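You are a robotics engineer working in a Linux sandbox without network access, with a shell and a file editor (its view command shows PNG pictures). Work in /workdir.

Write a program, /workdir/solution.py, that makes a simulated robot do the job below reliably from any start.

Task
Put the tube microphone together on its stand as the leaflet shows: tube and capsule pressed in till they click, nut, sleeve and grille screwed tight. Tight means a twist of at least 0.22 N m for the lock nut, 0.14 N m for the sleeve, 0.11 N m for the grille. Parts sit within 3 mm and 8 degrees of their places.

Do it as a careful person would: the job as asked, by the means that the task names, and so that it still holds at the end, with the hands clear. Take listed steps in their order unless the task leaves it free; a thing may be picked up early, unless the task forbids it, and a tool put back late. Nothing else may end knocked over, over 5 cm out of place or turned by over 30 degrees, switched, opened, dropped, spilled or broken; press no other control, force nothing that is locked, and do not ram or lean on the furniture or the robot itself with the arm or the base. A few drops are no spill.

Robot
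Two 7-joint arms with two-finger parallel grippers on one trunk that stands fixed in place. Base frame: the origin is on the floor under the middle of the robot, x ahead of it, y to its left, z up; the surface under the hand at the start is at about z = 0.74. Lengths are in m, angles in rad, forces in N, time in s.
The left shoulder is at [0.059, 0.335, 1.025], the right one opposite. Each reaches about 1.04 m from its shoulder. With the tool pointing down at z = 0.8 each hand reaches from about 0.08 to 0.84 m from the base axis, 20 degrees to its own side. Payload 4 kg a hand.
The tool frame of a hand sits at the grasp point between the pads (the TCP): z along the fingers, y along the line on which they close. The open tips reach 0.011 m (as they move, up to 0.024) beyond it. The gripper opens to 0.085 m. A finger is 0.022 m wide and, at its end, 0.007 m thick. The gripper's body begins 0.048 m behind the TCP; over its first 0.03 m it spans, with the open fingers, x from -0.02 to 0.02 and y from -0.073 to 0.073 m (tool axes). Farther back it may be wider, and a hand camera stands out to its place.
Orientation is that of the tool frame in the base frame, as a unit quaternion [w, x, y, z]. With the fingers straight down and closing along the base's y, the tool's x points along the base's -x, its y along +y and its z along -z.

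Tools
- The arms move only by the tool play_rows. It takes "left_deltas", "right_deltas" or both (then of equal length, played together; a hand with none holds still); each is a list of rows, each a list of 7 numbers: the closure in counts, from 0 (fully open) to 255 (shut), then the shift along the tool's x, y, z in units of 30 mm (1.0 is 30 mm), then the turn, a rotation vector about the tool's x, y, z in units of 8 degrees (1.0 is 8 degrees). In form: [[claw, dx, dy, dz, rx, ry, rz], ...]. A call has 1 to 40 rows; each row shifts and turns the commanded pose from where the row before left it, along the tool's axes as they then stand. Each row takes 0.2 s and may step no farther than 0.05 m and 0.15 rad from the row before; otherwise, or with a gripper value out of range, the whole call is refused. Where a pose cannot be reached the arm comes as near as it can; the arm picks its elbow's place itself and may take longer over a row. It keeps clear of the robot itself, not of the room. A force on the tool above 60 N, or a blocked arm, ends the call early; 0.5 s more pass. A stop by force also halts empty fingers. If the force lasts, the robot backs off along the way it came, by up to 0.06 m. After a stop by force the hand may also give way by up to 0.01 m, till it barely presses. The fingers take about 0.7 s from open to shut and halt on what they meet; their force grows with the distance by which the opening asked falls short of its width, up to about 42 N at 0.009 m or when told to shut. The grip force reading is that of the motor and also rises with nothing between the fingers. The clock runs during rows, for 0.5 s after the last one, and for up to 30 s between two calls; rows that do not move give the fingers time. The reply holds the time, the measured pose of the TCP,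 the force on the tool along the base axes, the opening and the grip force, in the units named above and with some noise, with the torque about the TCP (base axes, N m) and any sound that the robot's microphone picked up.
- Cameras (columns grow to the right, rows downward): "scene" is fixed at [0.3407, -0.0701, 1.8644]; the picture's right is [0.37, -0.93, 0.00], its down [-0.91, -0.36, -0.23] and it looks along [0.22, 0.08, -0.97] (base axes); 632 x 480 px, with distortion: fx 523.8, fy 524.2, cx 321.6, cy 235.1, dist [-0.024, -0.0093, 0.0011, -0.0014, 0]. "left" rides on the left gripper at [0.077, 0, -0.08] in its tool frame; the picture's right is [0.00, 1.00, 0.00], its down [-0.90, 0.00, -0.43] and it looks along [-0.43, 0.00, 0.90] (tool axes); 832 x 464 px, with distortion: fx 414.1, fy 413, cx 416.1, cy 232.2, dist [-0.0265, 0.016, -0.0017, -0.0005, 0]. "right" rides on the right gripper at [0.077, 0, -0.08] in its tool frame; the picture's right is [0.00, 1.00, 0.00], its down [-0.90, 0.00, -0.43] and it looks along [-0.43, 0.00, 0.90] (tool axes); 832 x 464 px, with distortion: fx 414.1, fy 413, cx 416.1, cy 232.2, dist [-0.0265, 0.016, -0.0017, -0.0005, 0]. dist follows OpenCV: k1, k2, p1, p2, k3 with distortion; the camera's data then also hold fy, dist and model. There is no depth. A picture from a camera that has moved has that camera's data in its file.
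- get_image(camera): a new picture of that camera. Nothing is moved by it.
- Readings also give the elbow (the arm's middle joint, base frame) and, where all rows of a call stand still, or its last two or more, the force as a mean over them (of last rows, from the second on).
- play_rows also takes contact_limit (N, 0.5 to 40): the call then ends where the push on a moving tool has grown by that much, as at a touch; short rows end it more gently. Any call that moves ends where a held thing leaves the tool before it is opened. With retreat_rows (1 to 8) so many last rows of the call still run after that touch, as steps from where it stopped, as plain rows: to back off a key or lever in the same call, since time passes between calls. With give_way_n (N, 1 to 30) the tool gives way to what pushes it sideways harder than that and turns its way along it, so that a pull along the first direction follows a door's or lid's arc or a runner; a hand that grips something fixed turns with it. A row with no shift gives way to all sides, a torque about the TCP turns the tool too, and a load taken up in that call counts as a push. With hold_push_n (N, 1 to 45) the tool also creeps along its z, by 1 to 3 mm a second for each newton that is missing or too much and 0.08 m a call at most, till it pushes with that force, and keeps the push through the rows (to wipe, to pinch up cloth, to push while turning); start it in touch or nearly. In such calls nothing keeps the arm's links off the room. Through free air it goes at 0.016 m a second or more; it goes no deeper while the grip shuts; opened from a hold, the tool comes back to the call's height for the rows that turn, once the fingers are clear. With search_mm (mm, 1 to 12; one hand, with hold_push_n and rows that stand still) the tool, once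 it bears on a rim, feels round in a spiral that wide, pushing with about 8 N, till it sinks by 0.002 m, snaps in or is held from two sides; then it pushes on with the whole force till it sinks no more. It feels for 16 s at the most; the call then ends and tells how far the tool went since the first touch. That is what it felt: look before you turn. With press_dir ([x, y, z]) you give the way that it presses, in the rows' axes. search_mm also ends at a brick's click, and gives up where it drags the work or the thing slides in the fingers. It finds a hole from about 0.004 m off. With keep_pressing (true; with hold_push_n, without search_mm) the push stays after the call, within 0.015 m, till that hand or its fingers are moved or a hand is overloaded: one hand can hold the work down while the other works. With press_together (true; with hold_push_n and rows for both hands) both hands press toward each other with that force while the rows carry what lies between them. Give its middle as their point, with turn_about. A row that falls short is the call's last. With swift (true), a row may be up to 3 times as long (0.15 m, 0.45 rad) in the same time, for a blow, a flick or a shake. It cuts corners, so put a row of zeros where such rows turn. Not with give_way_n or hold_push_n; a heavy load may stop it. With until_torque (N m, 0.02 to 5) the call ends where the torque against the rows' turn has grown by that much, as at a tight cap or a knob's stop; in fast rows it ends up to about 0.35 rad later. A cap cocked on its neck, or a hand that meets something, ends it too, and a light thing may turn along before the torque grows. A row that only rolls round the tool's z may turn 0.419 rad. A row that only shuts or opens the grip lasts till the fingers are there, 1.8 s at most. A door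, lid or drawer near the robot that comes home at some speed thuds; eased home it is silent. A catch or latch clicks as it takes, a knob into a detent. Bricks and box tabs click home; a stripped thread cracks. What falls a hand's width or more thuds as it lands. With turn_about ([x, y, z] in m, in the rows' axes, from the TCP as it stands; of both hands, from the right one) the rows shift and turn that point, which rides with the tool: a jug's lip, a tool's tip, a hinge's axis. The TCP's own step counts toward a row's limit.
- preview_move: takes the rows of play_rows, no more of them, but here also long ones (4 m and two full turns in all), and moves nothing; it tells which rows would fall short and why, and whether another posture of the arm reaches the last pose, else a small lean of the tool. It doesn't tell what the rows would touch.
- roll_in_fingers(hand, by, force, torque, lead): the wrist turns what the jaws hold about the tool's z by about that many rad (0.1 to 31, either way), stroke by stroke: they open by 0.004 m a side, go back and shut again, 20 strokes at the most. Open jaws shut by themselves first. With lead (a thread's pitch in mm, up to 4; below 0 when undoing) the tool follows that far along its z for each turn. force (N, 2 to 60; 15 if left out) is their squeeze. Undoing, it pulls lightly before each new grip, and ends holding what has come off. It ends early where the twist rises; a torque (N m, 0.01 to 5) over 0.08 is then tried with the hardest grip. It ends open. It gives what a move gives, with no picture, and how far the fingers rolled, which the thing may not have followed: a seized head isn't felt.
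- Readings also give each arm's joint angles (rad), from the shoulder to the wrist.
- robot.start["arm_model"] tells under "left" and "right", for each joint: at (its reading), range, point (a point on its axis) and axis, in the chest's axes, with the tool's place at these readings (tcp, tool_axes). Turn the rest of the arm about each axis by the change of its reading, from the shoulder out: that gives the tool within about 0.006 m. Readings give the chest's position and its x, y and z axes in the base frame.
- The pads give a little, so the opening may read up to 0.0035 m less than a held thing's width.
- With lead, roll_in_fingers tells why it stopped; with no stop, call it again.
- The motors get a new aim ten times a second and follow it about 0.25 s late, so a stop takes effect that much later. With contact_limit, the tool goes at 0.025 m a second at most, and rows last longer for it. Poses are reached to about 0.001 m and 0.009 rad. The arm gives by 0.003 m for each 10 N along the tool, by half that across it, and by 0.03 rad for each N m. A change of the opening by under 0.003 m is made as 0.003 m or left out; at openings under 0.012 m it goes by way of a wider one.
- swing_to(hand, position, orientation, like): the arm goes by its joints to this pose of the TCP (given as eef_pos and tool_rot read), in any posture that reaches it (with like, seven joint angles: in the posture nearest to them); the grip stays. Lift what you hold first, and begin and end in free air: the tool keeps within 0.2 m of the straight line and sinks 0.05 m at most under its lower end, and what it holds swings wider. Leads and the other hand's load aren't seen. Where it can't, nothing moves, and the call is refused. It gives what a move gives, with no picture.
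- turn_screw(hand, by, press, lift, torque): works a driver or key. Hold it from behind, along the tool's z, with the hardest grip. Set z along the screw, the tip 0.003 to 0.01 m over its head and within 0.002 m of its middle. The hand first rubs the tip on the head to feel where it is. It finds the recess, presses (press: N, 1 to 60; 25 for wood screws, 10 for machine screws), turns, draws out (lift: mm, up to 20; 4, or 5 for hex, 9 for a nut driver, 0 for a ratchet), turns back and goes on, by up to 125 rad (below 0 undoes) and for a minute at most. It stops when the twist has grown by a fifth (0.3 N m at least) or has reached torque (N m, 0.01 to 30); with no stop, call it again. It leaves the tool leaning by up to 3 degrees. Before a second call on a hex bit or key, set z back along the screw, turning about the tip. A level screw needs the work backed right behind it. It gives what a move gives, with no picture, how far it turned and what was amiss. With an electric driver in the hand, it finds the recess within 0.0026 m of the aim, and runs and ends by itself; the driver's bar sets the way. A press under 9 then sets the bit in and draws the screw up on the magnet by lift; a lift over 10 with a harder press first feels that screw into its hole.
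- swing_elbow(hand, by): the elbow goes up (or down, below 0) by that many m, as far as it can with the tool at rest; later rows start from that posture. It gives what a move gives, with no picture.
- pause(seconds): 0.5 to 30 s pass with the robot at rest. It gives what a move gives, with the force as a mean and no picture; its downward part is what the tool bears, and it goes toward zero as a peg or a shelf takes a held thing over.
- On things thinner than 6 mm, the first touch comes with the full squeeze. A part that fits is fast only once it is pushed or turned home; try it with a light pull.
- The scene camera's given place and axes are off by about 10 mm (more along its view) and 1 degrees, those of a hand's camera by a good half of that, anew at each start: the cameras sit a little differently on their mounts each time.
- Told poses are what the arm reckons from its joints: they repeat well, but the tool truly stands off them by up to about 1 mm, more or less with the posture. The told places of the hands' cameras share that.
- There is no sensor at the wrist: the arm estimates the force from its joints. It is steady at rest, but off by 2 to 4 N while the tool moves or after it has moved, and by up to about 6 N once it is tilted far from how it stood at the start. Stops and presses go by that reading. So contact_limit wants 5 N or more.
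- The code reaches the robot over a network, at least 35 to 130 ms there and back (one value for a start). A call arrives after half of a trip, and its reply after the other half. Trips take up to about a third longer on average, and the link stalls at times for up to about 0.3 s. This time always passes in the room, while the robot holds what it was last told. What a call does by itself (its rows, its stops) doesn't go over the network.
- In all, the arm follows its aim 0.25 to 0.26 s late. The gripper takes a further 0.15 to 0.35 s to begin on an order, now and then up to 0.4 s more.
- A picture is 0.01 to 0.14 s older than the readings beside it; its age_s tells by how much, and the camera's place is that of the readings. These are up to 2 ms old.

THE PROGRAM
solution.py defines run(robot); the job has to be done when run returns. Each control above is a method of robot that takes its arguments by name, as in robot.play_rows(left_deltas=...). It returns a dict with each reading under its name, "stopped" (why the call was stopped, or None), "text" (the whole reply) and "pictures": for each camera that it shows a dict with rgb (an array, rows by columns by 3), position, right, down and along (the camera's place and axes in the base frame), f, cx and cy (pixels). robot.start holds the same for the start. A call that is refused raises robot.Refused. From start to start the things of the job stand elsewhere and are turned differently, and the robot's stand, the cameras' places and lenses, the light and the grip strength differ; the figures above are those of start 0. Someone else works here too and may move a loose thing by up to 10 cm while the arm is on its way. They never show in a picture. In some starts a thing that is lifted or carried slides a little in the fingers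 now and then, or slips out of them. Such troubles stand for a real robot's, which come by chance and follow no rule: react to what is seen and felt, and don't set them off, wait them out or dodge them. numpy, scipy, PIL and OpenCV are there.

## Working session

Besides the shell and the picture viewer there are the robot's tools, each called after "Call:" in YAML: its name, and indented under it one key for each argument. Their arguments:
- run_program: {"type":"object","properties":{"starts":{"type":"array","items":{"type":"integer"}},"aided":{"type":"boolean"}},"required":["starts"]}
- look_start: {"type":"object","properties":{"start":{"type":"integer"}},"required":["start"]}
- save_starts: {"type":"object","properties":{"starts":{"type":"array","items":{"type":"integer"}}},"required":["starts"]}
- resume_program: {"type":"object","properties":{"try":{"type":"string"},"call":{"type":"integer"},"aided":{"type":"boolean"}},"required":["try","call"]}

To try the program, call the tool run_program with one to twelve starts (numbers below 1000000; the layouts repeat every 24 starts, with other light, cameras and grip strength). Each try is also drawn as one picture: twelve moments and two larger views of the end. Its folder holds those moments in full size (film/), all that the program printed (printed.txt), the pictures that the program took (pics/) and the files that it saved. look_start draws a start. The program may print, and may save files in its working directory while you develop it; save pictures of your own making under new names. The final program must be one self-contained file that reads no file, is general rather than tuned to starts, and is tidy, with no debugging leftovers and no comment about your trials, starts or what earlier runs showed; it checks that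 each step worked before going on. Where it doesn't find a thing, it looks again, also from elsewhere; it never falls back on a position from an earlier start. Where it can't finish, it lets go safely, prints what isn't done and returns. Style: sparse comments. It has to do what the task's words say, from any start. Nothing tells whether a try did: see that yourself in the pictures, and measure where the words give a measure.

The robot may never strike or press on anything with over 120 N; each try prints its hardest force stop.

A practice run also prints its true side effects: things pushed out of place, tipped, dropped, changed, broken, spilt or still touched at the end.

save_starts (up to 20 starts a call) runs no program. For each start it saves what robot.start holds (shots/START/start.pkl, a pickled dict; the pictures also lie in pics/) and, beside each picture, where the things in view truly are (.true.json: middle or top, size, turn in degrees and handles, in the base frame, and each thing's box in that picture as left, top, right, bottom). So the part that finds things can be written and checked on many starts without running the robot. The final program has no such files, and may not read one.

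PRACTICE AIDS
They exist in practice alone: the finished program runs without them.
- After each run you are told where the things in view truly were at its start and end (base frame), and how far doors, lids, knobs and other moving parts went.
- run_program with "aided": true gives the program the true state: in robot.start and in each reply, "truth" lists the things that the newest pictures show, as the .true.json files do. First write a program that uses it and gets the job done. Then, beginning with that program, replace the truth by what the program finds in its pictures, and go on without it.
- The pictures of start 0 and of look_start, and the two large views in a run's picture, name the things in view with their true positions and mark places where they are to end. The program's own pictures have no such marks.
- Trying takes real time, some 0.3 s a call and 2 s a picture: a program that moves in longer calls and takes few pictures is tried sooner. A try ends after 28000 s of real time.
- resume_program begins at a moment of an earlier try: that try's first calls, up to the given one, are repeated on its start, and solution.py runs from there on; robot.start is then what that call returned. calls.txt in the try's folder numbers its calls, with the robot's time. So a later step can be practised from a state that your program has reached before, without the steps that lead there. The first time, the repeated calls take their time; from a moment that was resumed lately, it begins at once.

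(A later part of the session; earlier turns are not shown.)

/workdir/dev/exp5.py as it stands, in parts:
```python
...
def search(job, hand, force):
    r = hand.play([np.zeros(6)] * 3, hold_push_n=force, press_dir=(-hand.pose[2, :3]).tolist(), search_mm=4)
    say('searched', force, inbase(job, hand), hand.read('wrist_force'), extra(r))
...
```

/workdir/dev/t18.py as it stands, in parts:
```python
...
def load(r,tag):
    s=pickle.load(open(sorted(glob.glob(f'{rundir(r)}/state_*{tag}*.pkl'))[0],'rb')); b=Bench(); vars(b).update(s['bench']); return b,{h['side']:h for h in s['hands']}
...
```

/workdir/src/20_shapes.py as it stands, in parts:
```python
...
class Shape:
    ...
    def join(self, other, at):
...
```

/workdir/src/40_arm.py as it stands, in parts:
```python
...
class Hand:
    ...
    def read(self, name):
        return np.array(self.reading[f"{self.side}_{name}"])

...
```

View /workdir/pics/a.png

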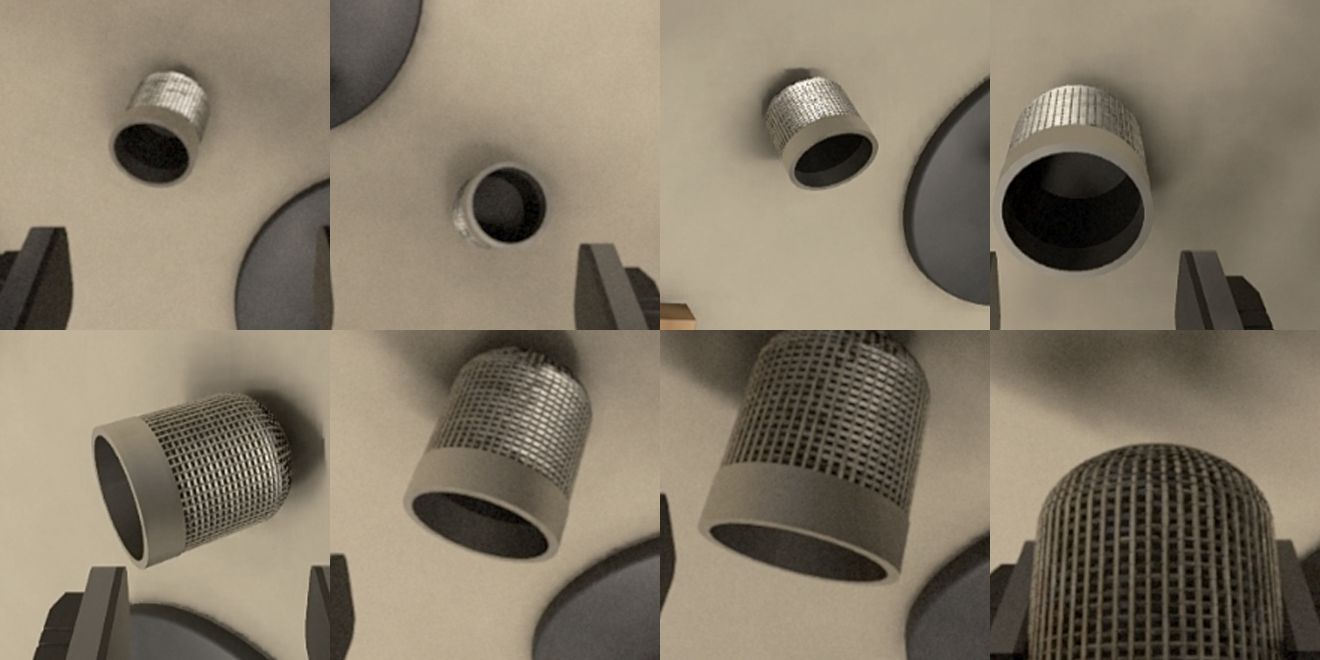

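```bash
cd /workdir; grep -hoE "\| \[.*" runs/032_start257/log.txt | sed -E 's/[0-9.]+/N/g' | sort | uniq -c | sort -rn | cut -c1-330 | head -20; grep -E "^#(410|415|420) " runs/032_start257/log.txt | sed -E 's/.*\| //'; grep -l "hardest press" runs/03[12]*/log.txt runs/029*/log.txt
```

```text
     44 | ['hardest press of base, trunk or arm so far: N N', 'stops so far: N'] ['hardest press of base, trunk or arm so far', 'stops so far']
     11 | ["stopped in row N (left hand): the force on the tool changed by as much as was asked; the commanded pose now lies on the row's line, as far along as the tool got"] ['stopped in row N (left hand)']
      8 | ['hardest press of base, trunk or arm so far: N N', 'stops so far: N', "stopped in row N (left hand): the force on the tool changed by as much as was asked; the commanded pose now lies on the row's line, as far along as the tool got"] ['hardest press of base, trunk or arm so far', 'stops so far', 'stopped in row N (lef
      5 | ['the left forearm leant on something, up to N N'] []
      4 | ['stopped in row N (left hand): the torque grew by the amount asked; the commanded pose is now the measured one'] ['stopped in row N (left hand)']
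      2 | ['the left forearm leant on something, up to N N', 'hardest press of base, trunk or arm so far: N N', 'stops so far: N', 'stopped in row N (left hand): the arm was blocked (forearm on something outside); the commanded pose is now the measured one'] ['hardest press of base, trunk or arm so far', 'stops so far', 'stopped
      1 | ['the left tool went since the first touch: [N, N, N]', 'the left forearm leant on something, up to N N', 'hardest press of base, trunk or arm so far: N N', 'stops so far: N', 'stopped in row N (left hand): the arm was blocked (forearm on something outside); the commanded pose is now the measured one'] ['the left tool 
      1 | ['the left tool went since the first touch: [N, N, -N]', 'hardest press of base, trunk or arm so far: N N', 'stops so far: N'] ['the left tool went since the first touch', 'hardest press of base, trunk or arm so far', 'stops so far']
      1 | ['the left tool went since the first touch: [N, -N, N]'] ['the left tool went since the first touch']
      1 | ['the left tool went since the first touch: [-N, N, -N]'] ['the left tool went since the first touch']
      1 | ['the left tool went since the first touch: [-N, N, -N]', 'hardest press of base, trunk or arm so far: N N', 'stops so far: N'] ['the left tool went since the first touch', 'hardest press of base, trunk or arm so far', 'stops so far']
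      1 | ['the left tool went since the first touch: [-N, -N, -N]', 'hardest press of base, trunk or arm so far: N N', 'stops so far: N'] ['the left tool went since the first touch', 'hardest press of base, trunk or arm so far', 'stops so far']
      1 | ['the left forearm leant on something, up to N N', 'hardest press of base, trunk or arm so far: N N', 'stops so far: N'] ['hardest press of base, trunk or arm so far', 'stops so far']
      1 | ['stopped in row N (left hand): the held thing left the tool; the commanded pose is now the measured one'] ['stopped in row N (left hand)']
      1 | ['stopped (left hand): the held thing left the tool; the commanded pose is now the measured one'] ['stopped (left hand)']
      1 | ['heard: snap'] ['heard']
      1 | ['heard: snap', "stopped in row N (left hand): the force on the tool changed by as much as was asked; the commanded pose now lies on the row's line, as far along as the tool got"] ['heard', 'stopped in row N (left hand)']
      1 | ["stopped in row N (right hand): the force on the tool changed by as much as was asked; the commanded pose now lies on the row's line, as far along as the tool got"] ['stopped in row N (right hand)']
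['the left forearm leant on something, up to 17 N'] []
['the left forearm leant on something, up to 70 N', 'hardest press of base, trunk or arm so far: 69 N', 'stops so far: 1', 'stopped in row 7 (left hand): the arm was blocked (forearm on something outside); the commanded pose is now the measured one'] ['hardest press of base, trunk or arm so far', 'stops so far', 'stopped in row 7 (left hand)']
['hardest press of base, trunk or arm so far: 69 N', 'stops so far: 3'] ['hardest press of base, trunk or arm so far', 'stops so far']
runs/032_start257/log.txt
```

```bash
cd /workdir; cat src/40_arm.py
```

```text
# ---------------------------------------------------------------- arms

OPEN = 0.085
CAMERA = frame((0.077, 0, -0.08), turn(Y * -25.5 * DEG) @ turn(Z * 90 * DEG))
DOWN = turn(Y * np.pi)
ROOM = (Solids.one(frame((0, 0, 0.6)), (0.14, 0.38, 0.34))            # the trunk
        + Solids.one(frame((1.4, 0, 1)), (0.32, 2, 1))                 # the wall
        + Solids.one(frame((0.7, -1.1, 0.45)), (0.6, 0.5, 0.5)))       # the shelf beside the table


def rotations(axis, angle):
    k = np.cross(np.eye(3), axis)
    angle = np.asarray(angle)[..., None, None]
    return np.eye(3) + np.sin(angle) * k + (1 - np.cos(angle)) * (k @ k)


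def times(matrix, vector):
    return (matrix @ np.asarray(vector)[..., None])[..., 0]


def dot(a, b):
    return (a * b).sum(-1)


def wrapped(angle):
    return (angle + np.pi) % (2 * np.pi) - np.pi


def angle_about(axis, a, b):
    return np.arctan2(dot(np.cross(a, b), axis), dot(a, b) - dot(a, axis) * dot(b, axis))


def angle_giving(m, axis, u, value, sign):
    """The turn of u about the axis after which its dot product with m has the value."""
    fixed = dot(m, axis) * dot(u, axis)
    a, b = dot(m, u) - fixed, dot(m, np.cross(axis, u))
    ratio = (value - fixed) / np.hypot(a, b)
    return wrapped(np.arctan2(b, a) + sign * np.arccos(np.where(np.abs(ratio) <= 1, ratio, np.nan)))


class Chain:
    """Kinematics of one arm."""
    SWIVELS = np.repeat(np.linspace(-2.1, 2.1, 15), 2)
    FLIPS = np.tile([1, -1], 15)

    def __init__(self, start, side):
        model = start["arm_model"][side]
        moved = frame(start["chest position"], turn(turn_of(np.array(start["chest axes"]).T)))
        self.points, self.axes, self.limits = np.zeros((7, 3)), np.zeros((7, 3)), np.array(model["range"])
        for j, (point, axis, angle) in enumerate(zip(model["point"], unit(model["axis"]), model["at"])):
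            self.points[j], self.axes[j] = apply(moved, point), moved[:3, :3] @ axis
            moved = moved @ frame(point) @ spin(axis, -angle) @ frame(-np.array(point))
        self.tool = moved @ frame(model["tcp"], turn(turn_of(np.array(model["tool_axes"]).T)))
        self.shoulder = self.points[0] + self.axes[0] * dot(self.points[1] - self.points[0], self.axes[0])
        self.wrist = apply(inv(self.tool), self.points[5])

    def forward(self, q):
        """Tool poses and joint places for postures."""
        axes, shift, joints = np.eye(3), np.zeros(q.shape[:-1] + (3,)), []
        for j in range(7):
            joints.append(times(axes, self.points[j]) + shift)
            axes = axes @ rotations(self.axes[j], q[..., j])
            shift = joints[-1] - times(axes, self.points[j])
        tool = np.zeros(q.shape[:-1] + (4, 4))
        tool[..., :3, :3], tool[..., :3, 3] = axes @ self.tool[:3, :3], times(axes, self.tool[:3, 3]) + shift
        tool[..., 3, 3] = 1
        return tool, np.stack(joints, -2)

    def inverse(self, tools):
        """For each tool pose one posture for each elbow swivel and wrist flip; nan where there is none."""
        p, a = self.points, self.axes
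        aim = (times(tools[..., :3, :3], self.wrist) + tools[..., :3, 3] - self.shoulder)[..., None, :]
        swivel = rotations(a[2], self.SWIVELS)
        fore, upper = p[5] - p[3], p[3] - p[2] - times(swivel.swapaxes(1, 2), self.shoulder - p[2])
        q4 = angle_giving(upper, a[3], fore, (dot(aim, aim) - dot(fore, fore) - dot(upper, upper)) / 2, 1)
        elbow = swivel @ rotations(a[3], q4)
        reach = times(elbow, fore) + times(swivel, upper)
        q2 = angle_giving(Z, a[1], reach, aim[..., 2], np.sign(a[1, 1]))
        q1 = angle_about(a[0], times(rotations(a[1], q2), reach), aim)
        arm = rotations(a[0], q1) @ rotations(a[1], q2) @ elbow
        rest = arm.swapaxes(-1, -2) @ (tools[..., None, :3, :3] @ self.tool[:3, :3].T)
        last = times(rest, a[6])
        q6 = angle_giving(a[4], a[5], a[6], dot(last, a[4]), self.FLIPS)
        q5 = angle_about(a[4], times(rotations(a[5], q6), a[6]), last)
        roll = (rotations(a[4], q5) @ rotations(a[5], q6)).swapaxes(-1, -2) @ rest
        q7 = angle_about(a[6], a[5], times(roll, a[5]))
        return np.stack(np.broadcast_arrays(q1, q2, self.SWIVELS, q4, q5, q6, q7), -1)

    def bent(self, q, places):
        """Postures near the given ones that bring the TCP to the places."""
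        for _ in range(6):
            tools = self.forward(q[:, None] + np.vstack([np.zeros(7), 1e-4 * np.eye(7)]))[0][..., :3, 3]
            slope = (tools[:, 1:] - tools[:, :1]) / 1e-4
            pull = np.linalg.solve(slope.swapaxes(1, 2) @ slope + 1e-3 * np.eye(3), (places - tools[:, 0])[..., None])
            q = np.clip(q + np.clip((slope @ pull)[..., 0], -0.4, 0.4), *(self.limits + [0.15, -0.15]).T)
        return q

    def strain(self, q):
        """How awkward postures are: near a limit, stretched out or with the wrist in line."""
        room = np.minimum(q - self.limits[:, 0], self.limits[:, 1] - q)
        cost = (np.maximum(0.5 - room, 0) ** 2).sum(-1) * 8 + 0.15 * q[..., 2] ** 2
        cost += 3 * np.maximum(0.8 - q[..., 3], 0) + 2 * np.maximum(0.3 - np.abs(q[..., 5]), 0)
        return np.where(room.min(-1) > 0.13, cost, np.inf)


def gripper_balls(width):
    """Balls (x, y, z, radius) that cover the gripper with its camera; the first 24 are the pads."""
    half, tip = width / MM / 2, fingertip(width) / MM
    balls = [(x, side * (half + 3.5), tip - z, 3.5) for side in (1, -1) for x in (-7.5, 0, 7.5) for z in (3.5, 11, 20, 32)]
    for side in (1, -1):
        balls += [(0, side * (half + 8), tip - z, 8.5) for z in (22, 32)]
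        balls += [(x, side * (half + 13), tip - 47, 12) for x in (-5, 5)]
        balls += [(0, side * (half + 22), tip - 58, 16), (0, side * (half / 2 + 32), -68, 22), (0, side * 26, -68, 23)]
        balls += [(62, side * 22, -160, 40)]
    balls += [(0, 0, -70, 24), (0, 0, -104, 44), (0, 0, -135, 46), (85, 0, -92, 32), (70, 0, -125, 32)]
    balls += [(0, 0, z, 54) for z in (-175, -220, -265, -310)]
    return np.array(balls) * MM


def spread_over(tools, balls):
    return np.einsum("...ij,nj->...ni", tools[..., :3, :3], balls[:, :3]) + tools[..., None, :3, 3]


def link(a, b, radius):
    along = unit(b - a)
    across = unit(np.cross(along, np.eye(3)[np.abs(along).argmin()]))
    pose = frame((a + b) / 2, np.array([across, np.cross(along, across), along]).T)
    return Solids.one(pose, (radius, radius, norm(b - a) / 2 + radius * 0.8), True)


def between(a, b, step):
    return np.linspace(a, b, int(np.abs(b - a).max() / step) + 2)


class Hand:
    """One arm with its gripper and camera. Poses are in the frame in which its pictures are told."""

    def __init__(self, robot, side):
        self.robot, self.side, self.reading = robot, side, robot.start
        self.chain = Chain(robot.start, side)
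        self.mount, self.table, self.offsets = np.eye(4), None, []
        self.asked, self.sounds = OPEN, ""
        self.cargo, self.grasp, self.load = None, None, np.zeros((0, 4))
        self.held, self.gripped, self.down = None, None, None
        self.note_offset(robot.start["pictures"][side])
        self.other, self.aim, self.doubt = None, self.told(), 1

    def note_offset(self, picture):
        self.offsets.append(picture["position"] - apply(self.told(), CAMERA[:3, 3]))

    def read(self, name):
        return np.array(self.reading[f"{self.side}_{name}"])

    def told(self):
        return frame(self.read("eef_pos"), Rotation.from_quat(np.roll(self.read("tool_rot"), -1)).as_matrix())

    @property
    def pose(self):
        return shifted(self.told(), np.mean(self.offsets, 0))

    @property
    def posture(self):
        return self.read("joint angles")

    @property
    def width(self):
        return float(np.clip(self.read("gripper_width"), 0, OPEN))

    def call(self, control, **arguments):
        try:
            self.reading = self.other.reading = getattr(self.robot, control)(**arguments)
        except self.robot.Refused as refusal:
            raise Trouble(f"{control} was refused: {refusal}") from None
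        self.sounds = self.other.sounds = f"{self.sounds}{self.reading.get('heard') or ''}"
        return self.reading

    def take(self, name, grasp, pose):
        """Notes that the fingers have shut on a part with this pose; they bring it to their middle."""
        self.cargo, self.grasp, self.held = name, grasp, inv(self.pose) @ pose
        self.held[1, 3] -= apply(self.held, PARTS[name].middle)[1]
        self.gripped, self.down = self.held, -self.pose[2, :3]
        points = np.vstack([SHAPES[name].edges, SHAPES[name].skin])[:, :3]
        points = points[np.unique(np.round(points / 0.02), axis=0, return_index=True)[1]]
        self.load = np.c_[apply(self.held, points), np.full(len(points), 4 * MM)]

    def holds(self, width):
        return self.read("gripper_force") > 1.2 and abs(self.width + MM - width) < 4.5 * MM

    def let_go(self, opening):
        self.cargo, self.load = None, np.zeros((0, 4))
        self.grip(opening)

    def solids(self):
        joints, pose, half = self.chain.forward(self.posture)[1], self.pose, self.width / 2
        tip = fingertip(self.width)
        hand = Solids.one(frame((0, 0, -0.063)), (0.02, half / 2 + 0.052, 0.015))
        hand += Solids.one(frame((0.065, 0, -0.15)), (0.04, 0.05, 0.045))
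        for side in (1, -1):
            hand += Solids.one(frame((0, side * (half + 0.0035), tip - 0.0188)), (0.011, 0.0035, 0.0188))
            hand += Solids.one(frame((0, side * (half + 0.008), tip - 0.027)), (0.008, 0.007, 0.014))
            hand += Solids.one(frame((0, side * (half + 0.018), tip - 0.052)), (0.016, 0.019, 0.014))
        arm = link(joints[1], joints[3], 0.06) + link(joints[3], joints[5], 0.05)
        return hand.at(pose) + arm + link(joints[5], apply(pose, (0, 0, -0.115)), 0.046)

    def camera_solid(self):
        return Solids.one(self.pose @ frame((0.085, 0, -0.092)), (0.025, 0.025, 0.025))

    # ------------------------------------------------------------ planning

    def arm_gap(self, joints, solids):
        """Least distance of upper arm and forearm from the solids and the table."""
        shares = np.linspace(0, 1, 6)[:, None]
        elbow = joints[..., None, 3, :]
        points = np.concatenate([elbow + (joints[..., None, 1, :] - elbow) * shares[:4],
                                 elbow + (joints[..., None, 5, :] - elbow) * shares], -2)
        return np.minimum(solids.distance(points), points[..., 2] - TABLE - 0.01).min(-1) - 0.06

    def gap(self, q, solids):
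        """Least distance of arm, gripper and load from the solids and from what may lie on the table."""
        tools, joints = self.chain.forward(q)
        balls = np.vstack([gripper_balls(self.width)[::-1][:30], gripper_balls(self.width)[:24:4], self.load])
        points = spread_over(tools, balls)
        hand = np.minimum(solids.distance(points), points[..., 2] - TABLE - 0.005) - balls[:, 3]
        return np.minimum(hand.min(-1), self.arm_gap(joints, solids))

    def rate(self, paths, solids):
        """Cost of each straight path of tool poses, and the best posture in which to start it."""
        q = self.chain.inverse(paths)
        cost = self.chain.strain(q).max(1)
        jump = np.nan_to_num(np.abs(np.diff(q, axis=1)).max((1, 3), initial=0), nan=9)
        cost += np.where(jump < 1.0, jump, np.inf) + 0.06 * np.nan_to_num(np.abs(q[:, 0] - self.posture)).sum(-1)
        order = np.argsort(cost, axis=1)[:, :5]
        cost = np.take_along_axis(cost, order, 1)
        q = np.take_along_axis(q, order[:, None, :, None], 2).swapaxes(1, 2)
        live = np.isfinite(cost)
        gap = self.arm_gap(self.chain.forward(q[live][:, [0, -1]])[1], solids).min(1)
        cost[live] += np.where(gap > 0.015, 25 * np.maximum(0.06 - gap, 0), np.inf)
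        best = cost.argmin(1)
        return cost[np.arange(len(cost)), best], q[np.arange(len(cost)), best, 0]

    def route(self, goal, solids):
        """Postures from here to the goal between which the joints can go straight."""
        ends = np.array([self.posture, goal])
        near_ends = self.gap(ends, solids) - 0.003

        def free(a, b):
            q = between(a, b, 0.04)
            away = np.abs(q[:, None] - ends).max(2)
            return (self.gap(q, solids) > np.minimum((near_ends + 0.04 * away).min(1), 0.025)).all()

        def shortened(path):
            short, at = [], 0
            while at < len(path) - 1:
                at = next(j for j in range(len(path) - 1, at, -1) if j == at + 1 or free(path[at], path[j]))
                short.append(path[at])
            return short

        if free(*ends):
            return [goal]
        shares = np.array([0.06, 0.28, 0.5, 0.72, 0.94])[:, None]
        a, b = self.chain.forward(ends)[0][:, :3, 3]
        for lift, back in sorted(itertools.product((0, 0.025, 0.05, 0.08, 0.12, 0.18), (0, 0.06, 0.12)), key=sum):
            places = a + (b - a) * shares + Z * lift - X * back * np.sin(np.pi * shares)
            path = [ends[0], *self.chain.bent(ends[0] + (ends[1] - ends[0]) * shares, places), goal]
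            if all(map(free, path, path[1:])):
                return shortened(path)
        chance = np.random.default_rng(0)
        trees = [[[ends[0]]], [[ends[1]]]]
        for k in range(1500):
            own, far = trees[k % 2], trees[1 - k % 2]
            wish = ends[0] + (ends[1] - ends[0]) * chance.uniform(-0.1, 1.1, 7) + chance.normal(0, 0.3 + k / 1500, 7)
            wish = np.clip(wish - np.eye(7)[1] * chance.uniform(0, 0.4), *(self.chain.limits + [0.2, -0.2]).T)
            branch = min(own, key=lambda path: norm(path[-1] - wish))
            wish = branch[-1] + (wish - branch[-1]) * min(1, chance.uniform(0.3, 2) / norm(wish - branch[-1]))
            if not free(branch[-1], wish):
                continue
            own.append(branch + [wish])
            meeting = min(far, key=lambda path: norm(path[-1] - wish))
            if free(wish, meeting[-1]):
                return shortened((own[-1] + meeting[::-1])[::-1 if k % 2 else 1])
        raise Trouble(f"no free way for the {self.side} arm")

    # ------------------------------------------------------------ moving

    def swing(self, tools, postures):
        """To the last of the poses by the joints; where that is refused, halfway and on, or through all of them."""
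        pose, half = tools[-1], len(tools) // 2
        place = pose[:3, 3] - np.mean(self.offsets, 0)
        try:
            reply = self.call("swing_to", hand=self.side, position=place.tolist(), like=postures[-1].tolist(),
                              orientation=np.roll(Rotation.from_matrix(pose[:3, :3]).as_quat(), 1).tolist())
        except Trouble:
            if half < 4:
                return self.move(pose)
            self.swing(tools[:half + 1], postures[:half + 1])
            return self.swing(tools[half:], postures[half:])
        self.aim, self.doubt = frame(place, pose[:3, :3]), 0
        if reply["stopped"]:
            self.lose_aim()
            raise Trouble(f"the {self.side} arm was stopped: {reply['stopped']}")

    def travel(self, pose, posture, solids):
        """Goes by the joints, in legs that each keep the tool near a straight line."""
        corners = [self.posture] + self.route(posture, solids)
        for a, b in zip(corners, corners[1:]):
            q = between(a, b, 0.05)
            tools = self.chain.forward(q)[0]
            if b is corners[-1]:
                tools[-1] = pose
            at = 0
            while at < len(q) - 1:
                to = next(j for j in range(len(q) - 1, at, -1) if self.near_line(tools[at:j + 1, :3, 3]))
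                self.swing(tools[at:to + 1], q[at:to + 1])
                at = to

    @staticmethod
    def near_line(points):
        stray = norm(points - np.linspace(points[0], points[-1], len(points))).max()
        return stray < 0.15 and points[:, 2].min() > points[[0, -1], 2].min() - 0.03

    def lose_aim(self):
        self.aim, self.doubt = self.told(), 0.5

    def play(self, steps, widths=None, **options):
        """Plays steps (shift and turn, in the tool's axes) and keeps track of the pose that is commanded."""
        widths = np.clip(widths or [self.asked] * len(steps), 0, OPEN)
        rows = np.c_[np.round(255 * (1 - widths / OPEN)), np.array(steps) / np.repeat([0.03, 8 * DEG], 3)]
        reply = self.call("play_rows", **{f"{self.side}_deltas": (rows.round(6) + 0).tolist()}, **options)
        self.asked = widths[-1]
        for step in steps:
            self.aim = self.aim @ nudge(step)
        astray = apart(self.aim, self.told())[0] > 3 * MM
        if reply["stopped"] or "hold_push_n" in options or astray and self.doubt > 0.4:
            self.lose_aim()
        elif np.any(steps) and not astray:
            self.aim = part_way(self.aim, self.told(), self.doubt)
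            self.doubt /= 1 + self.doubt
        return reply

    def steps_to(self, goal, step):
        here = shifted(self.aim, np.mean(self.offsets, 0))
        way, twist = goal[:3, 3] - here[:3, 3], turn_of(here[:3, :3].T @ goal[:3, :3])
        count = int(np.clip(np.ceil(max(norm(way) / step, norm(twist) / 0.1)), 1, 38))
        return [np.r_[way @ here[:3, :3] @ turn(twist * k / count), twist] / count for k in range(count)]

    def slide(self, goal, step=0.02, **options):
        """Straight to a pose; tells why it was stopped, if it was."""
        return self.play(self.steps_to(goal, step), **options)["stopped"]

    def sink(self, depth, limit):
        """Lowers the commanded pose, and keeps track of it even if the tool cannot follow."""
        self.doubt = 0
        self.slide(shifted(self.aim, np.mean(self.offsets, 0) - Z * depth), step=0.001, contact_limit=limit)

    def move(self, goal, step=0.02, within=3 * MM):
        """Straight to a pose through free air."""
        off, askew = apart(self.pose, goal)
        if off < min(within, MM) and askew < 0.015:
            return
        stopped, aim = self.slide(goal, step, contact_limit=10), goal
        for _ in range(4):
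            if stopped or apart(self.pose, goal)[0] < within:
                break
            aim = shifted(aim, 0.4 * np.clip(goal[:3, 3] - self.pose[:3, 3], -2 * MM, 2 * MM))
            stopped = self.slide(aim, contact_limit=10)
        off, askew = apart(self.pose, goal)
        if stopped or off > max(within, 3 * MM) or askew > 0.05:
            raise Trouble(f"the {self.side} hand did not get to its place: {stopped or 'out of reach'}")

    def grip(self, width):
        if abs(np.clip(width, 0, OPEN) - self.asked) > 0.3 * MM or width > self.width + 3 * MM:
            for _ in range(2):  # a bounce on the pads or a late start ends the call early
                stopped = self.play([np.zeros(6)], [width])["stopped"]
                if not stopped and (abs(self.width - self.asked) < 2 * MM or self.read("gripper_force") > 1.2):
                    break

    def picture(self):
        picture = self.robot.get_image(camera=self.side)["pictures"][self.side]
        self.note_offset(picture)
        return View(picture, self.mount, self.solids() + self.other.solids() + self.other.camera_solid(), self.table)
```

```bash
cd /workdir; python3 - <<'E'
import glob,re
for f in sorted(glob.glob('runs/0*/log.txt')):
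    L=open(f).read().split('\n'); part=None; t0=None
    for i,l in enumerate(L):
        if l.startswith('  == '): part=l.split()[1]
        m=re.search(r' t=([\d.]+) pos=(\[[^]]*\])',l)
        if m and 'contact_limit=30' in l: t0=float(re.findall(r' t=([\d.]+)',' '.join(L[max(i-3,0):i]))[-1]); p0=m[2]
        if l.startswith('#') and 'left the tool' in l:
            print(f.split('/')[1],part,l.split()[0:2],'dt',None if t0 is None else round(float(m[1])-t0,1),m[2],'picked',p0 if t0 else '', re.findall(r'heard: \w+',l))
E
grep -hE "held .* slid" runs/03[12]*/log.txt runs/029*/log.txt | python3 -c "
import sys,re,numpy as np
for l in sys.stdin:
    a=[np.array(x.split(),float) for x in re.findall(r'\[([^]]*)\]',l)]
    if np.abs(a[0]).max()>3 or np.abs(a[1]).max()>4: print(l.rstrip())"
```

```text
011_start18 ring ['#43', 'play_rows'] dt None [0.4962, 0.1512, 0.7957] picked  []
011_start18 nut ['#83', 'swing_to'] dt None [0.5109, 0.1539, 0.8946] picked  ['heard: thud']
022_start0 ring ['#79', 'play_rows'] dt None [0.5865, 0.2909, 0.7701] picked  []
022_start18 ring ['#41', 'play_rows'] dt None [0.5844, 0.3379, 0.7692] picked  []
023_start0 ring ['#40', 'play_rows'] dt None [0.5847, 0.2845, 0.7683] picked  []
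025_start31 ring ['#40', 'play_rows'] dt 0.8 [0.4623, 0.1845, 0.7794] picked [0.4623, 0.1845, 0.7794] []
025_start31 ring ['#67', 'play_rows'] dt 53.1 [0.5085, 0.2321, 0.7672] picked [0.4623, 0.1845, 0.7794] []
025_start31 ring ['#68', 'play_rows'] dt 54.3 [0.5085, 0.232, 0.7674] picked [0.4623, 0.1845, 0.7794] []
025_start36 ring ['#41', 'play_rows'] dt None [0.711, -0.0777, 0.7686] picked  []
025_start36 nut ['#191', 'swing_to'] dt 4.4 [0.5939, 0.2479, 0.8423] picked [0.5293, 0.2609, 0.8197] []
027_start254 sleeve ['#217', 'swing_to'] dt 79.8 [0.5867, 0.0736, 0.9428] picked [0.7543, -0.3245, 0.8192] []
027_start254 sleeve ['#230', 'swing_to'] dt 110.1 [0.5863, 0.0737, 0.9453] picked [0.7543, -0.3245, 0.8192] []
027_start254 sleeve ['#242', 'swing_to'] dt 139.2 [0.5857, 0.073, 0.9411] picked [0.7543, -0.3245, 0.8192] []
027_start254 sleeve ['#254', 'swing_to'] dt 168.2 [0.5878, 0.0741, 0.9417] picked [0.7543, -0.3245, 0.8192] []
027_start256 sleeve ['#222', 'play_rows'] dt 2.6 [0.7292, -0.3152, 0.8188] picked [0.7292, -0.3152, 0.8188] []
029_start247 ring ['#39', 'play_rows'] dt None [0.4612, 0.1836, 0.768] picked  []
029_start263 ring ['#43', 'play_rows'] dt None [0.4481, 0.1905, 0.7675] picked  []
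031_start241 ring ['#44', 'play_rows'] dt None [0.5525, 0.1793, 0.7682] picked  []
031_start243 capsule ['#243', 'swing_to'] dt 9.8 [0.6314, 0.0069, 0.9381] picked [0.5354, 0.0957, 0.8177] ['heard: thud']
031_start244 body ['#144', 'play_rows'] dt 2.5 [0.7925, 0.4274, 0.8394] picked [0.7925, 0.4274, 0.8394] []
031_start244 grille ['#312', 'play_rows'] dt 2.4 [0.7158, -0.0498, 0.8165] picked [0.7158, -0.0498, 0.8165] []
031_start249 ring ['#51', 'play_rows'] dt 13.4 [0.5137, 0.069, 0.797] picked [0.5177, 0.3041, 0.8185] []
032_start250 ring ['#42', 'play_rows'] dt None [0.4856, 0.3906, 0.7691] picked  []
032_start251 ring ['#40', 'play_rows'] dt None [0.7594, 0.3445, 0.7681] picked  []
032_start251 grille ['#283', 'play_rows'] dt 1.7 [0.603, -0.051, 0.7999] picked [0.603, -0.051, 0.7999] []
032_start253 ring ['#38', 'play_rows'] dt None [0.6657, 0.2763, 0.7675] picked  []
032_start253 ring ['#52', 'swing_to'] dt 4.6 [0.6559, 0.1848, 0.9216] picked [0.6624, 0.2754, 0.8186] []
032_start257 ring ['#41', 'play_rows'] dt None [0.6321, -0.0316, 0.7697] picked  []
032_start257 grille ['#302', 'swing_to'] dt 5.1 [0.431, -0.0017, 0.8622] picked [0.4168, -0.1259, 0.8199] []
  held capsule slid [-4.1 -0.4  2.8] turned [ 0.  -2.2  0. ] sup [0.29 0.31]
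  held capsule slid [ 4.6 -0.6 -3.3] turned [0. 2. 0.] sup [0.33 0.3 ]
  held body slid [7.7 0.  5.5] turned [-0.  12.8 -0. ] sup [0.53 0.3 ]
  held ring slid [ 3.4 -0.3 -3.4] turned [ 0.   3.2 -0. ] sup [0.2 0.3]
  held ring slid [ 0.8  0.2 -0.5] turned [-0.   6.5 -0. ] sup [0.11 0.11]
  held nut slid [ 1.8  0.  -2. ] turned [-0.   4.9  0. ] sup [0.22 0.23]
  held nut slid [ 2.4 -0.   1.2] turned [-0.   7.3  0. ] sup [0.23 0.15]
  held sleeve slid [ 0.1 -0.1 -2.9] turned [-0.  -4.5  0.1] sup [0.43 0.33]
  held grille slid [ 2.7 -0.1 -4.6] turned [-0.   2.7 -0. ] sup [0.15 0.12]
  held grille slid [-3.4 -0.1 -7.6] turned [  0.  -21.2  -0. ] sup [0.14 0.22]
  held grille slid [ 0.4 -0.  -4.5] turned [  0.  -11.9  -0. ] sup [0.2  0.13]
  held grille slid [  5.2   0.  -11.7] turned [ -0.  -18.6   0. ] sup [0.14 0.16]
  held grille slid [  1.1   0.1 -14.4] turned [ -0.  -17.9  -0. ] sup [0.28 0.16]
```

```bash
cd /workdir; awk '/== ring/{f=1} /== mount/{f=0} f' runs/032_start253/log.txt | cut -c1-210 | head -50
```

```text
  == ring real 196s
  plan ring 0.8 left (0, 0) direct open 52 0s
#32 play_rows 1 rows claw 99 sum [0. 0. 0. 0. 0. 0.] t=147.7 pos=[0.6555, 0.0198, 0.8616] F=[-0.6, -0.8, -0.1] T=[0.02, -0.11, 0.14] w=0.0525 g=0.1
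#33 swing_to left t=150.3 pos=[0.666, 0.2757, 0.8471] F=[0.4, -0.2, 0.4] T=[0.05, 0.09, 0.06] w=0.0525 g=0.1
#34 get_image left
  hunt ring [664.7 275.6 740. ] z=[0. 0. 1.] hx=0.0 sup 0.51 col 0.94
  spot ring [664.7 275.6 739.9] z=[ 0. -0.  1.] hx=0.0 moved [-0.1  0.5  0. ] 0.0 sup 0.52 col 0.94 [0.52]
  plan ring 0.2 left (0, 0) direct open 52 0s
#35 play_rows 2 rows claw 99 sum [ 0.   -0.02  1.33  0.   -0.    0.  ] contact_limit=10 t=152.9 pos=[0.6655, 0.2756, 0.8065] F=[1.1, -0.6, 0.3] T=[0.09, 0.28, 0.01] w=0.0525 g=0.0
#36 get_image left
  spot ring [664.9 275.7 739.9] z=[ 0. -0.  1.] hx=0.0 moved [0.2 0.1 0. ] 0.0 sup 0.39 col 0.96 [0.39]
#37 play_rows 4 rows claw 99 sum [0.01 0.   1.33 0.   0.   0.  ] contact_limit=8 t=155.3 pos=[0.6655, 0.2763, 0.767] F=[1.8, 0.6, 0.6] T=[-0.09, 0.3, -0.04] w=0.0525 g=0.1
#38 play_rows 1 rows claw 183 sum [0. 0. 0. 0. 0. 0.] t=157.3 pos=[0.6657, 0.2763, 0.7675] F=[1.7, 0.8, 1.7] T=[-0.1, 0.29, -0.03] w=0.02 g=24.0 | ['stopped in row 1 (left hand): the held thing left the tool; t
#39 play_rows 1 rows claw 183 sum [0. 0. 0. 0. 0. 0.] t=158.1 pos=[0.6656, 0.2763, 0.7673] F=[1.8, 0.7, 0.6] T=[-0.1, 0.26, -0.03] w=0.0248 g=0.5
#40 play_rows 1 rows claw 99 sum [0. 0. 0. 0. 0. 0.] t=159.5 pos=[0.6656, 0.2763, 0.7674] F=[1.7, 0.8, 0.6] T=[-0.11, 0.26, -0.03] w=0.0525 g=0.1
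  RECOVER the fingers did not shut on it
#41 play_rows 1 rows claw 98 sum [0. 0. 0. 0. 0. 0.] t=160.2 pos=[0.6656, 0.2763, 0.7674] F=[1.7, 0.7, 0.6] T=[-0.11, 0.24, -0.02] w=0.0525 g=0.0
#42 play_rows 3 rows claw 98 sum [-0.   -0.   -1.66  0.    0.    0.  ] contact_limit=15 t=162.8 pos=[0.6653, 0.2764, 0.8175] F=[-0.8, 0.9, 0.0] T=[-0.12, 0.07, 0.04] w=0.0525 g=0.0
#43 pause seconds=0.5 t=163.9
  == ring real 208s
  plan ring 0.6 left (10, 0) direct open 52 0s
#44 play_rows 1 rows claw 99 sum [0. 0. 0. 0. 0. 0.] t=164.9 pos=[0.6652, 0.2764, 0.8171] F=[-0.9, 0.9, 0.1] T=[-0.13, 0.06, 0.04] w=0.0525 g=0.1
#45 swing_to left t=166.4 pos=[0.6492, 0.2711, 0.8475] F=[0.5, -0.9, 0.4] T=[0.11, 0.08, 0.18] w=0.0525 g=0.1
#46 get_image left
  hunt ring [664.8 275.8 740. ] z=[-0. -0.  1.] hx=-0.0 sup 0.56 col 0.94
  spot ring [664.8 275.8 740. ] z=[ 0. -0.  1.] hx=0.0 moved [-0.1  0.2  0.1] 0.0 sup 0.56 col 0.94 [0.56]
  plan ring 0.1 left (10, 0) direct open 52 0s
#47 play_rows 2 rows claw 99 sum [-0.   -0.01  1.33  0.    0.    0.  ] contact_limit=10 t=169.1 pos=[0.6565, 0.2742, 0.8076] F=[-0.6, -0.5, 1.7] T=[-0.07, 0.04, 0.17] w=0.0525 g=0.1
#48 get_image left
  spot ring [664.7 275.4 740. ] z=[ 0. -0.  1.] hx=0.0 moved [-0.1 -0.4 -0. ] 0.0 sup 0.47 col 0.93 [0.47]
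#49 play_rows 4 rows claw 99 sum [-0.01  0.01  1.33  0.    0.    0.  ] contact_limit=8 t=171.5 pos=[0.6626, 0.2751, 0.7685] F=[-0.6, -0.4, -0.3] T=[-0.02, -0.02, 0.03] w=0.0525 g=0.1
#50 play_rows 1 rows claw 183 sum [0. 0. 0. 0. 0. 0.] t=172.7 pos=[0.6626, 0.2751, 0.7686] F=[-0.6, -0.4, 0.2] T=[-0.02, -0.05, 0.05] w=0.0245 g=2.8
#51 play_rows 7 rows claw 183 sum [ 0.28  0.   -1.64 -0.01  0.01 -0.01] contact_limit=30 t=175.2 pos=[0.6624, 0.2754, 0.8186] F=[-0.1, -0.7, -0.5] T=[0.18, 0.04, -0.01] w=0.0245 g=2.2
#52 swing_to left t=177.3 pos=[0.6559, 0.1848, 0.9216] F=[1.3, -0.1, 0.4] T=[-0.1, 0.21, 0.06] w=0.0235 g=0.0 | ['stopped (left hand): the held thing left the tool; the commanded pose is now the measured one'] 
  RECOVER the left arm was stopped: stopped (left hand): the held thing left the tool; the commanded pose is now the measured one
#53 play_rows 1 rows claw 147 sum [0. 0. 0. 0. 0. 0.] t=178.4 pos=[0.6559, 0.1848, 0.9216] F=[1.4, -0.1, 0.5] T=[-0.08, 0.23, 0.06] w=0.0365 g=0.1
#54 play_rows 1 rows claw 146 sum [0. 0. 0. 0. 0. 0.] t=179.2 pos=[0.6559, 0.1848, 0.9216] F=[1.4, 0.0, 0.4] T=[-0.11, 0.22, 0.05] w=0.0365 g=0.0
#55 play_rows 3 rows claw 146 sum [ 0.    0.   -1.67  0.    0.    0.  ] contact_limit=15 t=181.8 pos=[0.6479, 0.1844, 0.9709] F=[0.3, -0.4, -1.2] T=[0.02, -0.03, -0.03] w=0.0365 g=0.0
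#56 pause seconds=0.5 t=182.9
  == ring real 221s
#57 swing_to left t=184.4 pos=[0.688, 0.1848, 0.9953] F=[-0.6, -1.1, -0.5] T=[0.11, -0.05, -0.08] w=0.0365 g=0.0
#58 get_image left
#59 swing_to left t=193.3 pos=[0.6196, 0.2021, 0.9944] F=[2.2, 1.4, -0.2] T=[-0.43, 0.4, -0.04] w=0.0365 g=0.1
#60 get_image left
  hunt ring [568.8 166.5 739.8] z=[ 0. -0.  1.] hx=-0.0 sup 0.48 col 0.93
#61 swing_to left t=195.8 pos=[0.56, 0.1416, 0.8419] F=[-0.4, 0.5, -0.1] T=[0.01, 0.02, -0.01] w=0.0365 g=0.1
#62 get_image left
#63 swing_to left t=204.5 pos=[0.6116, 0.167, 0.8369] F=[1.6, 0.5, -0.1] T=[-0.06, 0.43, -0.1] w=0.0365 g=0.1
#64 get_image left
  hunt ring [568.3 166.2 739.8] z=[-0. -0.  1.] hx=-0.0 sup 0.68 col 0.97
```

```bash
cd /workdir; sed -n '1,130p' src/10_geom.py | grep -vE '^\s*$' | sed -n '1,200p' | awk '/^class Solids/{f=1} f'; python3 -c "
import json;d=json.load(open('shots/100/pics/000_scene.true.json'));print(json.dumps(d)[:900])"; cat dev/sub.py
```

```text
class Solids:
    """Boxes and cylinders; a row holds the middle, the axes, the half sizes and whether it is round."""
    def __init__(self, rows=()):
        self.rows = np.reshape(rows, (-1, 16))
        self.middle, self.half = self.rows[:, :3], self.rows[:, 12:15]
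        self.axes, self.round = self.rows[:, 3:12].reshape(-1, 3, 3), self.rows[:, 15] > 0
    @staticmethod
    def one(pose, half, is_round=False):
        return Solids(np.r_[pose[:3, 3], pose[:3, :3].ravel(), half, is_round])
    def __add__(self, other):
        return Solids(np.vstack([self.rows, other.rows]))
    def at(self, pose):
        return Solids(np.c_[apply(pose, self.middle), (pose[:3, :3] @ self.axes).reshape(-1, 9), self.rows[:, 12:]])
    def local(self, points):
        return (points[None] - self.middle[:, None]) @ self.axes
    def distance(self, points):
        flat = points.reshape(-1, 3)
        best = np.full(len(flat), 1.0)
        for middle, axes, half, is_round in zip(self.middle, self.axes, self.half, self.round):
            q = np.abs((flat - middle) @ axes)
            if is_round:
                q[:, 0], q[:, 1] = np.hypot(q[:, 0], q[:, 1]), -1
            q -= half
            out = np.maximum(q, 0)
            deep = np.minimum(np.maximum(np.maximum(q[:, 0], q[:, 1]), q[:, 2]), 0)
            best = np.minimum(best, np.sqrt(np.einsum("ij,ij->i", out, out)) + deep)
        return best.reshape(points.shape[:-1])
    def hide(self, points, eye, grow=0.0):
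        """Which points have a solid between them and the eye."""
        if not len(self.rows) or not len(points):
            return np.zeros(len(points), bool)
        start = self.local(points)
        way = self.local(eye[None]) - start + 1e-12
        half = np.maximum(self.half + grow, 1e-5)[:, None]
        t0, t1 = (-half - start) / way, (half - start) / way
        enter, leave = np.minimum(t0, t1).max(2), np.maximum(t0, t1).min(2)
        a, b = (way[..., :2] ** 2).sum(2), (way * start)[..., :2].sum(2)
        root = b * b - a * ((start[..., :2] ** 2).sum(2) - half[..., 0] ** 2)
        width = np.sqrt(np.maximum(root, 0))
        enter = np.where(self.round[:, None], np.maximum(enter, (-b - width) / a), enter)
        leave = np.where(self.round[:, None], np.minimum(leave, (-b + width) / a), leave)
        return (np.maximum(enter, 0) < np.minimum(leave, 1)).any(0)
def sub(f,a,b):
    f='/workdir/'+f; s=open(f).read(); assert s.count(a)==1,(f,a,s.count(a)); open(f,'w').write(s.replace(a,b))
def between(f,a,b,new):
    f='/workdir/'+f; s=open(f).read(); assert s.count(a)==1,(f,a,s.count(a)); i=s.index(a); j=s.index(b,i+1) if b else len(s); open(f,'w').write(s[:i]+new+s[j:])Traceback (most recent call last):
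  File "<string>", line 2, in <module>
    import json;d=json.load(open('shots/100/pics/000_scene.true.json'));print(json.dumps(d)[:900])
                            ~~~~^^^^^^^^^^^^^^^^^^^^^^^^^^^^^^^^^^^^^^
FileNotFoundError: [Errno 2] No such file or directory: 'shots/100/pics/000_scene.true.json'
```

```bash
cd /workdir; f=$(ls shots/100/pics/*scene*true*); echo $f; python3 -c "
import json,sys;d=json.load(open('$f'));print(json.dumps(d)[:1100])"; sed -n 1,75p src/10_geom.py | grep -vE '^\s*$' | head -62; cat dev/common.py
```

```text
"""Puts the tube microphone together on its stand, in the order of the leaflet."""
import collections
import contextlib
import copy
import itertools
import cv2
import numpy as np
from scipy.spatial.transform import Rotation
MM = 0.001
DEG = np.pi / 180
TABLE = 0.74
HANDS = ("left", "right")
X, Y, Z = np.eye(3)
class Trouble(Exception):
    """A step did not go as planned."""
# ---------------------------------------------------------------- geometry
def norm(v):
    return np.linalg.norm(v, axis=-1)
def unit(v):
    v = np.asarray(v, float)
    return v / np.maximum(norm(v)[..., None], 1e-12)
def turn(vector):
    return Rotation.from_rotvec(vector).as_matrix()
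def turn_of(matrix):
    return Rotation.from_matrix(matrix).as_rotvec()
def frame(place=(0, 0, 0), axes=np.eye(3)):
    pose = np.eye(4)
    pose[:3, :3], pose[:3, 3] = axes, place
    return pose
def spin(axis, angle):
    return frame(axes=turn(axis * angle))
def inv(pose):
    return frame(-pose[:3, :3].T @ pose[:3, 3], pose[:3, :3].T)
def apply(pose, points):
    return np.asarray(points) @ pose[:3, :3].T + pose[:3, 3]
def shifted(pose, by):
    return frame(pose[:3, 3] + by, pose[:3, :3])
def apart(a, b):
    """Distance and angle between two poses."""
    return norm(a[:3, 3] - b[:3, 3]), norm(turn_of(a[:3, :3].T @ b[:3, :3]))
def nudge(step):
    return frame(step[:3], turn(step[3:]))
def part_way(a, b, share):
    change = inv(a) @ b
    return a @ nudge(share * np.r_[change[:3, 3], turn_of(change[:3, :3])])
import glob,pickle,sys,os,time,json
for _f in sorted(glob.glob('/workdir/src/*.py')): exec(compile(open(_f).read(),_f,'exec'))
sys.path.insert(0,'/workdir/dev')
from mont import mont
np.set_printoptions(suppress=True,linewidth=200,precision=4)
def oldviews(d,h):
    x=np.load(d+'/he.npy'); out=[]
    for f in sorted(glob.glob(f'{d}/snap*{h}.pkl')):
        l,r=pickle.load(open(f,'rb')); v=View(r['pictures'][h],nudge(x)); v.reading=l; v.raw=r['pictures'][h]['rgb']; out.append(v)
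    return out
def draw(v,items,crop=None,zoom=3,size=None,others=Solids()):
    im=(255*(np.clip(v.rgb,0,255)/255.)**0.6).astype(np.uint8)
    U=[v.outline(s,p,others)[1] for s,p in items]
    allu=np.vstack(U+[np.zeros((0,2))])
    if crop is None: 
        if len(allu)==0: allu=np.array([[0,0],v.size])
        c=(allu.min(0)+allu.max(0))/2; r=(allu.max(0)-allu.min(0)).max()/2*1.1+8; crop=(c[0]-r,c[1]-r,2*r,2*r)
    if size: zoom=size/crop[2]
    A=np.array([[zoom,0,-crop[0]*zoom],[0,zoom,-crop[1]*zoom]],float)
    im=cv2.warpAffine(im,A,(int(round(crop[2]*zoom)),int(round(crop[3]*zoom))),flags=cv2.INTER_CUBIC)
    for k,u in enumerate(U):
        for a in u: cv2.circle(im,tuple(int(t) for t in np.round((a-crop[:2])*zoom*16)),12,[(0,255,0),(255,0,255),(0,255,255),(255,255,0)][k%4],-1,cv2.LINE_AA,4)
    return im
def P(x,y,z,yaw=0): return frame((x,y,z),turn(Z*yaw*DEG))
def lying(name,x,y,yaw,r,mid): return P(x,y,TABLE+r*MM,yaw)@spin(Y,90*DEG)@frame((0,0,-mid*MM))
from PIL import Image
def rundir(r): return glob.glob(f'/workdir/runs/{r}*')[0]
def runview(r,n,mount=np.eye(4),cam=None):
    f=glob.glob(f'{rundir(r)}/pics/{n:03d}_{cam or "*"}.png')[0]; d=json.load(open(f[:-3]+'json')); d['rgb']=np.array(Image.open(f).convert('RGB'))
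    v=View(d,mount); v.tool=v.told@inv(CAMERA); v.raw=d['rgb']; return v
def state(r,tag): return pickle.load(open(glob.glob(f'{rundir(r)}/state_*{tag}.pkl')[-1],'rb'))
def show(p): return f'{(p[:3,3]/MM).round(2)} z={p[:3,2].round(3)} hx={heading(p[:3,0])/DEG:.1f}'
def runview(r,n,mount=np.eye(4),cam=None):
    d=rundir(r); calls=[int(l.split()[0][1:]) for l in open(d+'/log.txt') if l.startswith('#') and 'get_image' in l]
    F=sorted(f for f in glob.glob(d+'/pics/*.png') if not os.path.basename(f).startswith('000_')); F.sort(key=lambda f:int(os.path.basename(f).split('_')[0]))
    f=F[len(F)-len(calls)+calls.index(n)]; d=json.load(open(f[:-3]+'json')); d['rgb']=np.array(Image.open(f).convert('RGB'))
    v=View(d,mount); v.tool=v.told@inv(CAMERA); v.raw=d['rgb']; return vls: cannot access 'shots/100/pics/*scene*true*': No such file or directory
Traceback (most recent call last):
  File "<string>", line 2, in <module>
    import json,sys;d=json.load(open(''));print(json.dumps(d)[:1100])
                                ~~~~^^^^
FileNotFoundError: [Errno 2] No such file or directory: ''
```

```bash
cd /workdir; f=$(find shots -name "*scene*.true.json" | sort | head -1); echo $f; python3 -c "
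import json,sys;d=json.load(open('$f'));print(json.dumps(d)[:1300])"
```

```text
shots/0/pics/000_scene.true.json
{"time_s": 0.0, "things": [{"name": "stand base", "centre": [0.68, 0.024, 0.768], "size": [0.18, 0.18, 0.056], "yaw": 169.0, "tilt": 0, "foot_top_z": [0.74, 0.796], "box": [300, 169, 381, 248]}, {"name": "rubber ring", "centre": [0.588, 0.286, 0.745], "size": [0.028, 0.028, 0.01], "yaw": -42.0, "tilt": 0, "foot_top_z": [0.74, 0.75]}, {"name": "shock mount", "centre": [0.708, 0.333, 0.751], "size": [0.093, 0.124, 0.025], "yaw": -118.0, "tilt": 0, "foot_top_z": [0.739, 0.764], "box": [197, 129, 243, 171]}, {"name": "microphone body", "centre": [0.872, 0.446, 0.763], "size": [0.046, 0.046, 0.046], "yaw": 77.0, "tilt": 0, "foot_top_z": [0.74, 0.786], "box": [191, 57, 215, 83]}, {"name": "pop filter", "centre": [0.763, -0.168, 0.851], "size": [0.097, 0.013, 0.214], "yaw": -94.0, "tilt": 0, "foot_top_z": [0.744, 0.958], "box": [429, 165, 476, 204]}, {"name": "lock nut", "centre": [0.572, 0.17, 0.749], "size": [0.028, 0.028, 0.018], "yaw": 61.0, "tilt": 0, "foot_top_z": [0.74, 0.758], "box": [254, 220, 268, 235]}, {"name": "vacuum tube", "centre": [0.52, -0.154, 0.75], "size": [0.021, 0.021, 0.057], "yaw": 16.0, "tilt": 90, "foot_top_z": [0.74, 0.761], "box": [386, 291, 398, 317]}, {"name": "sleeve", "centre": [0.694, -0.308, 0.763], "size": [0.046, 0.046, 0.086], "yaw": 126.0, "tilt": 
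```

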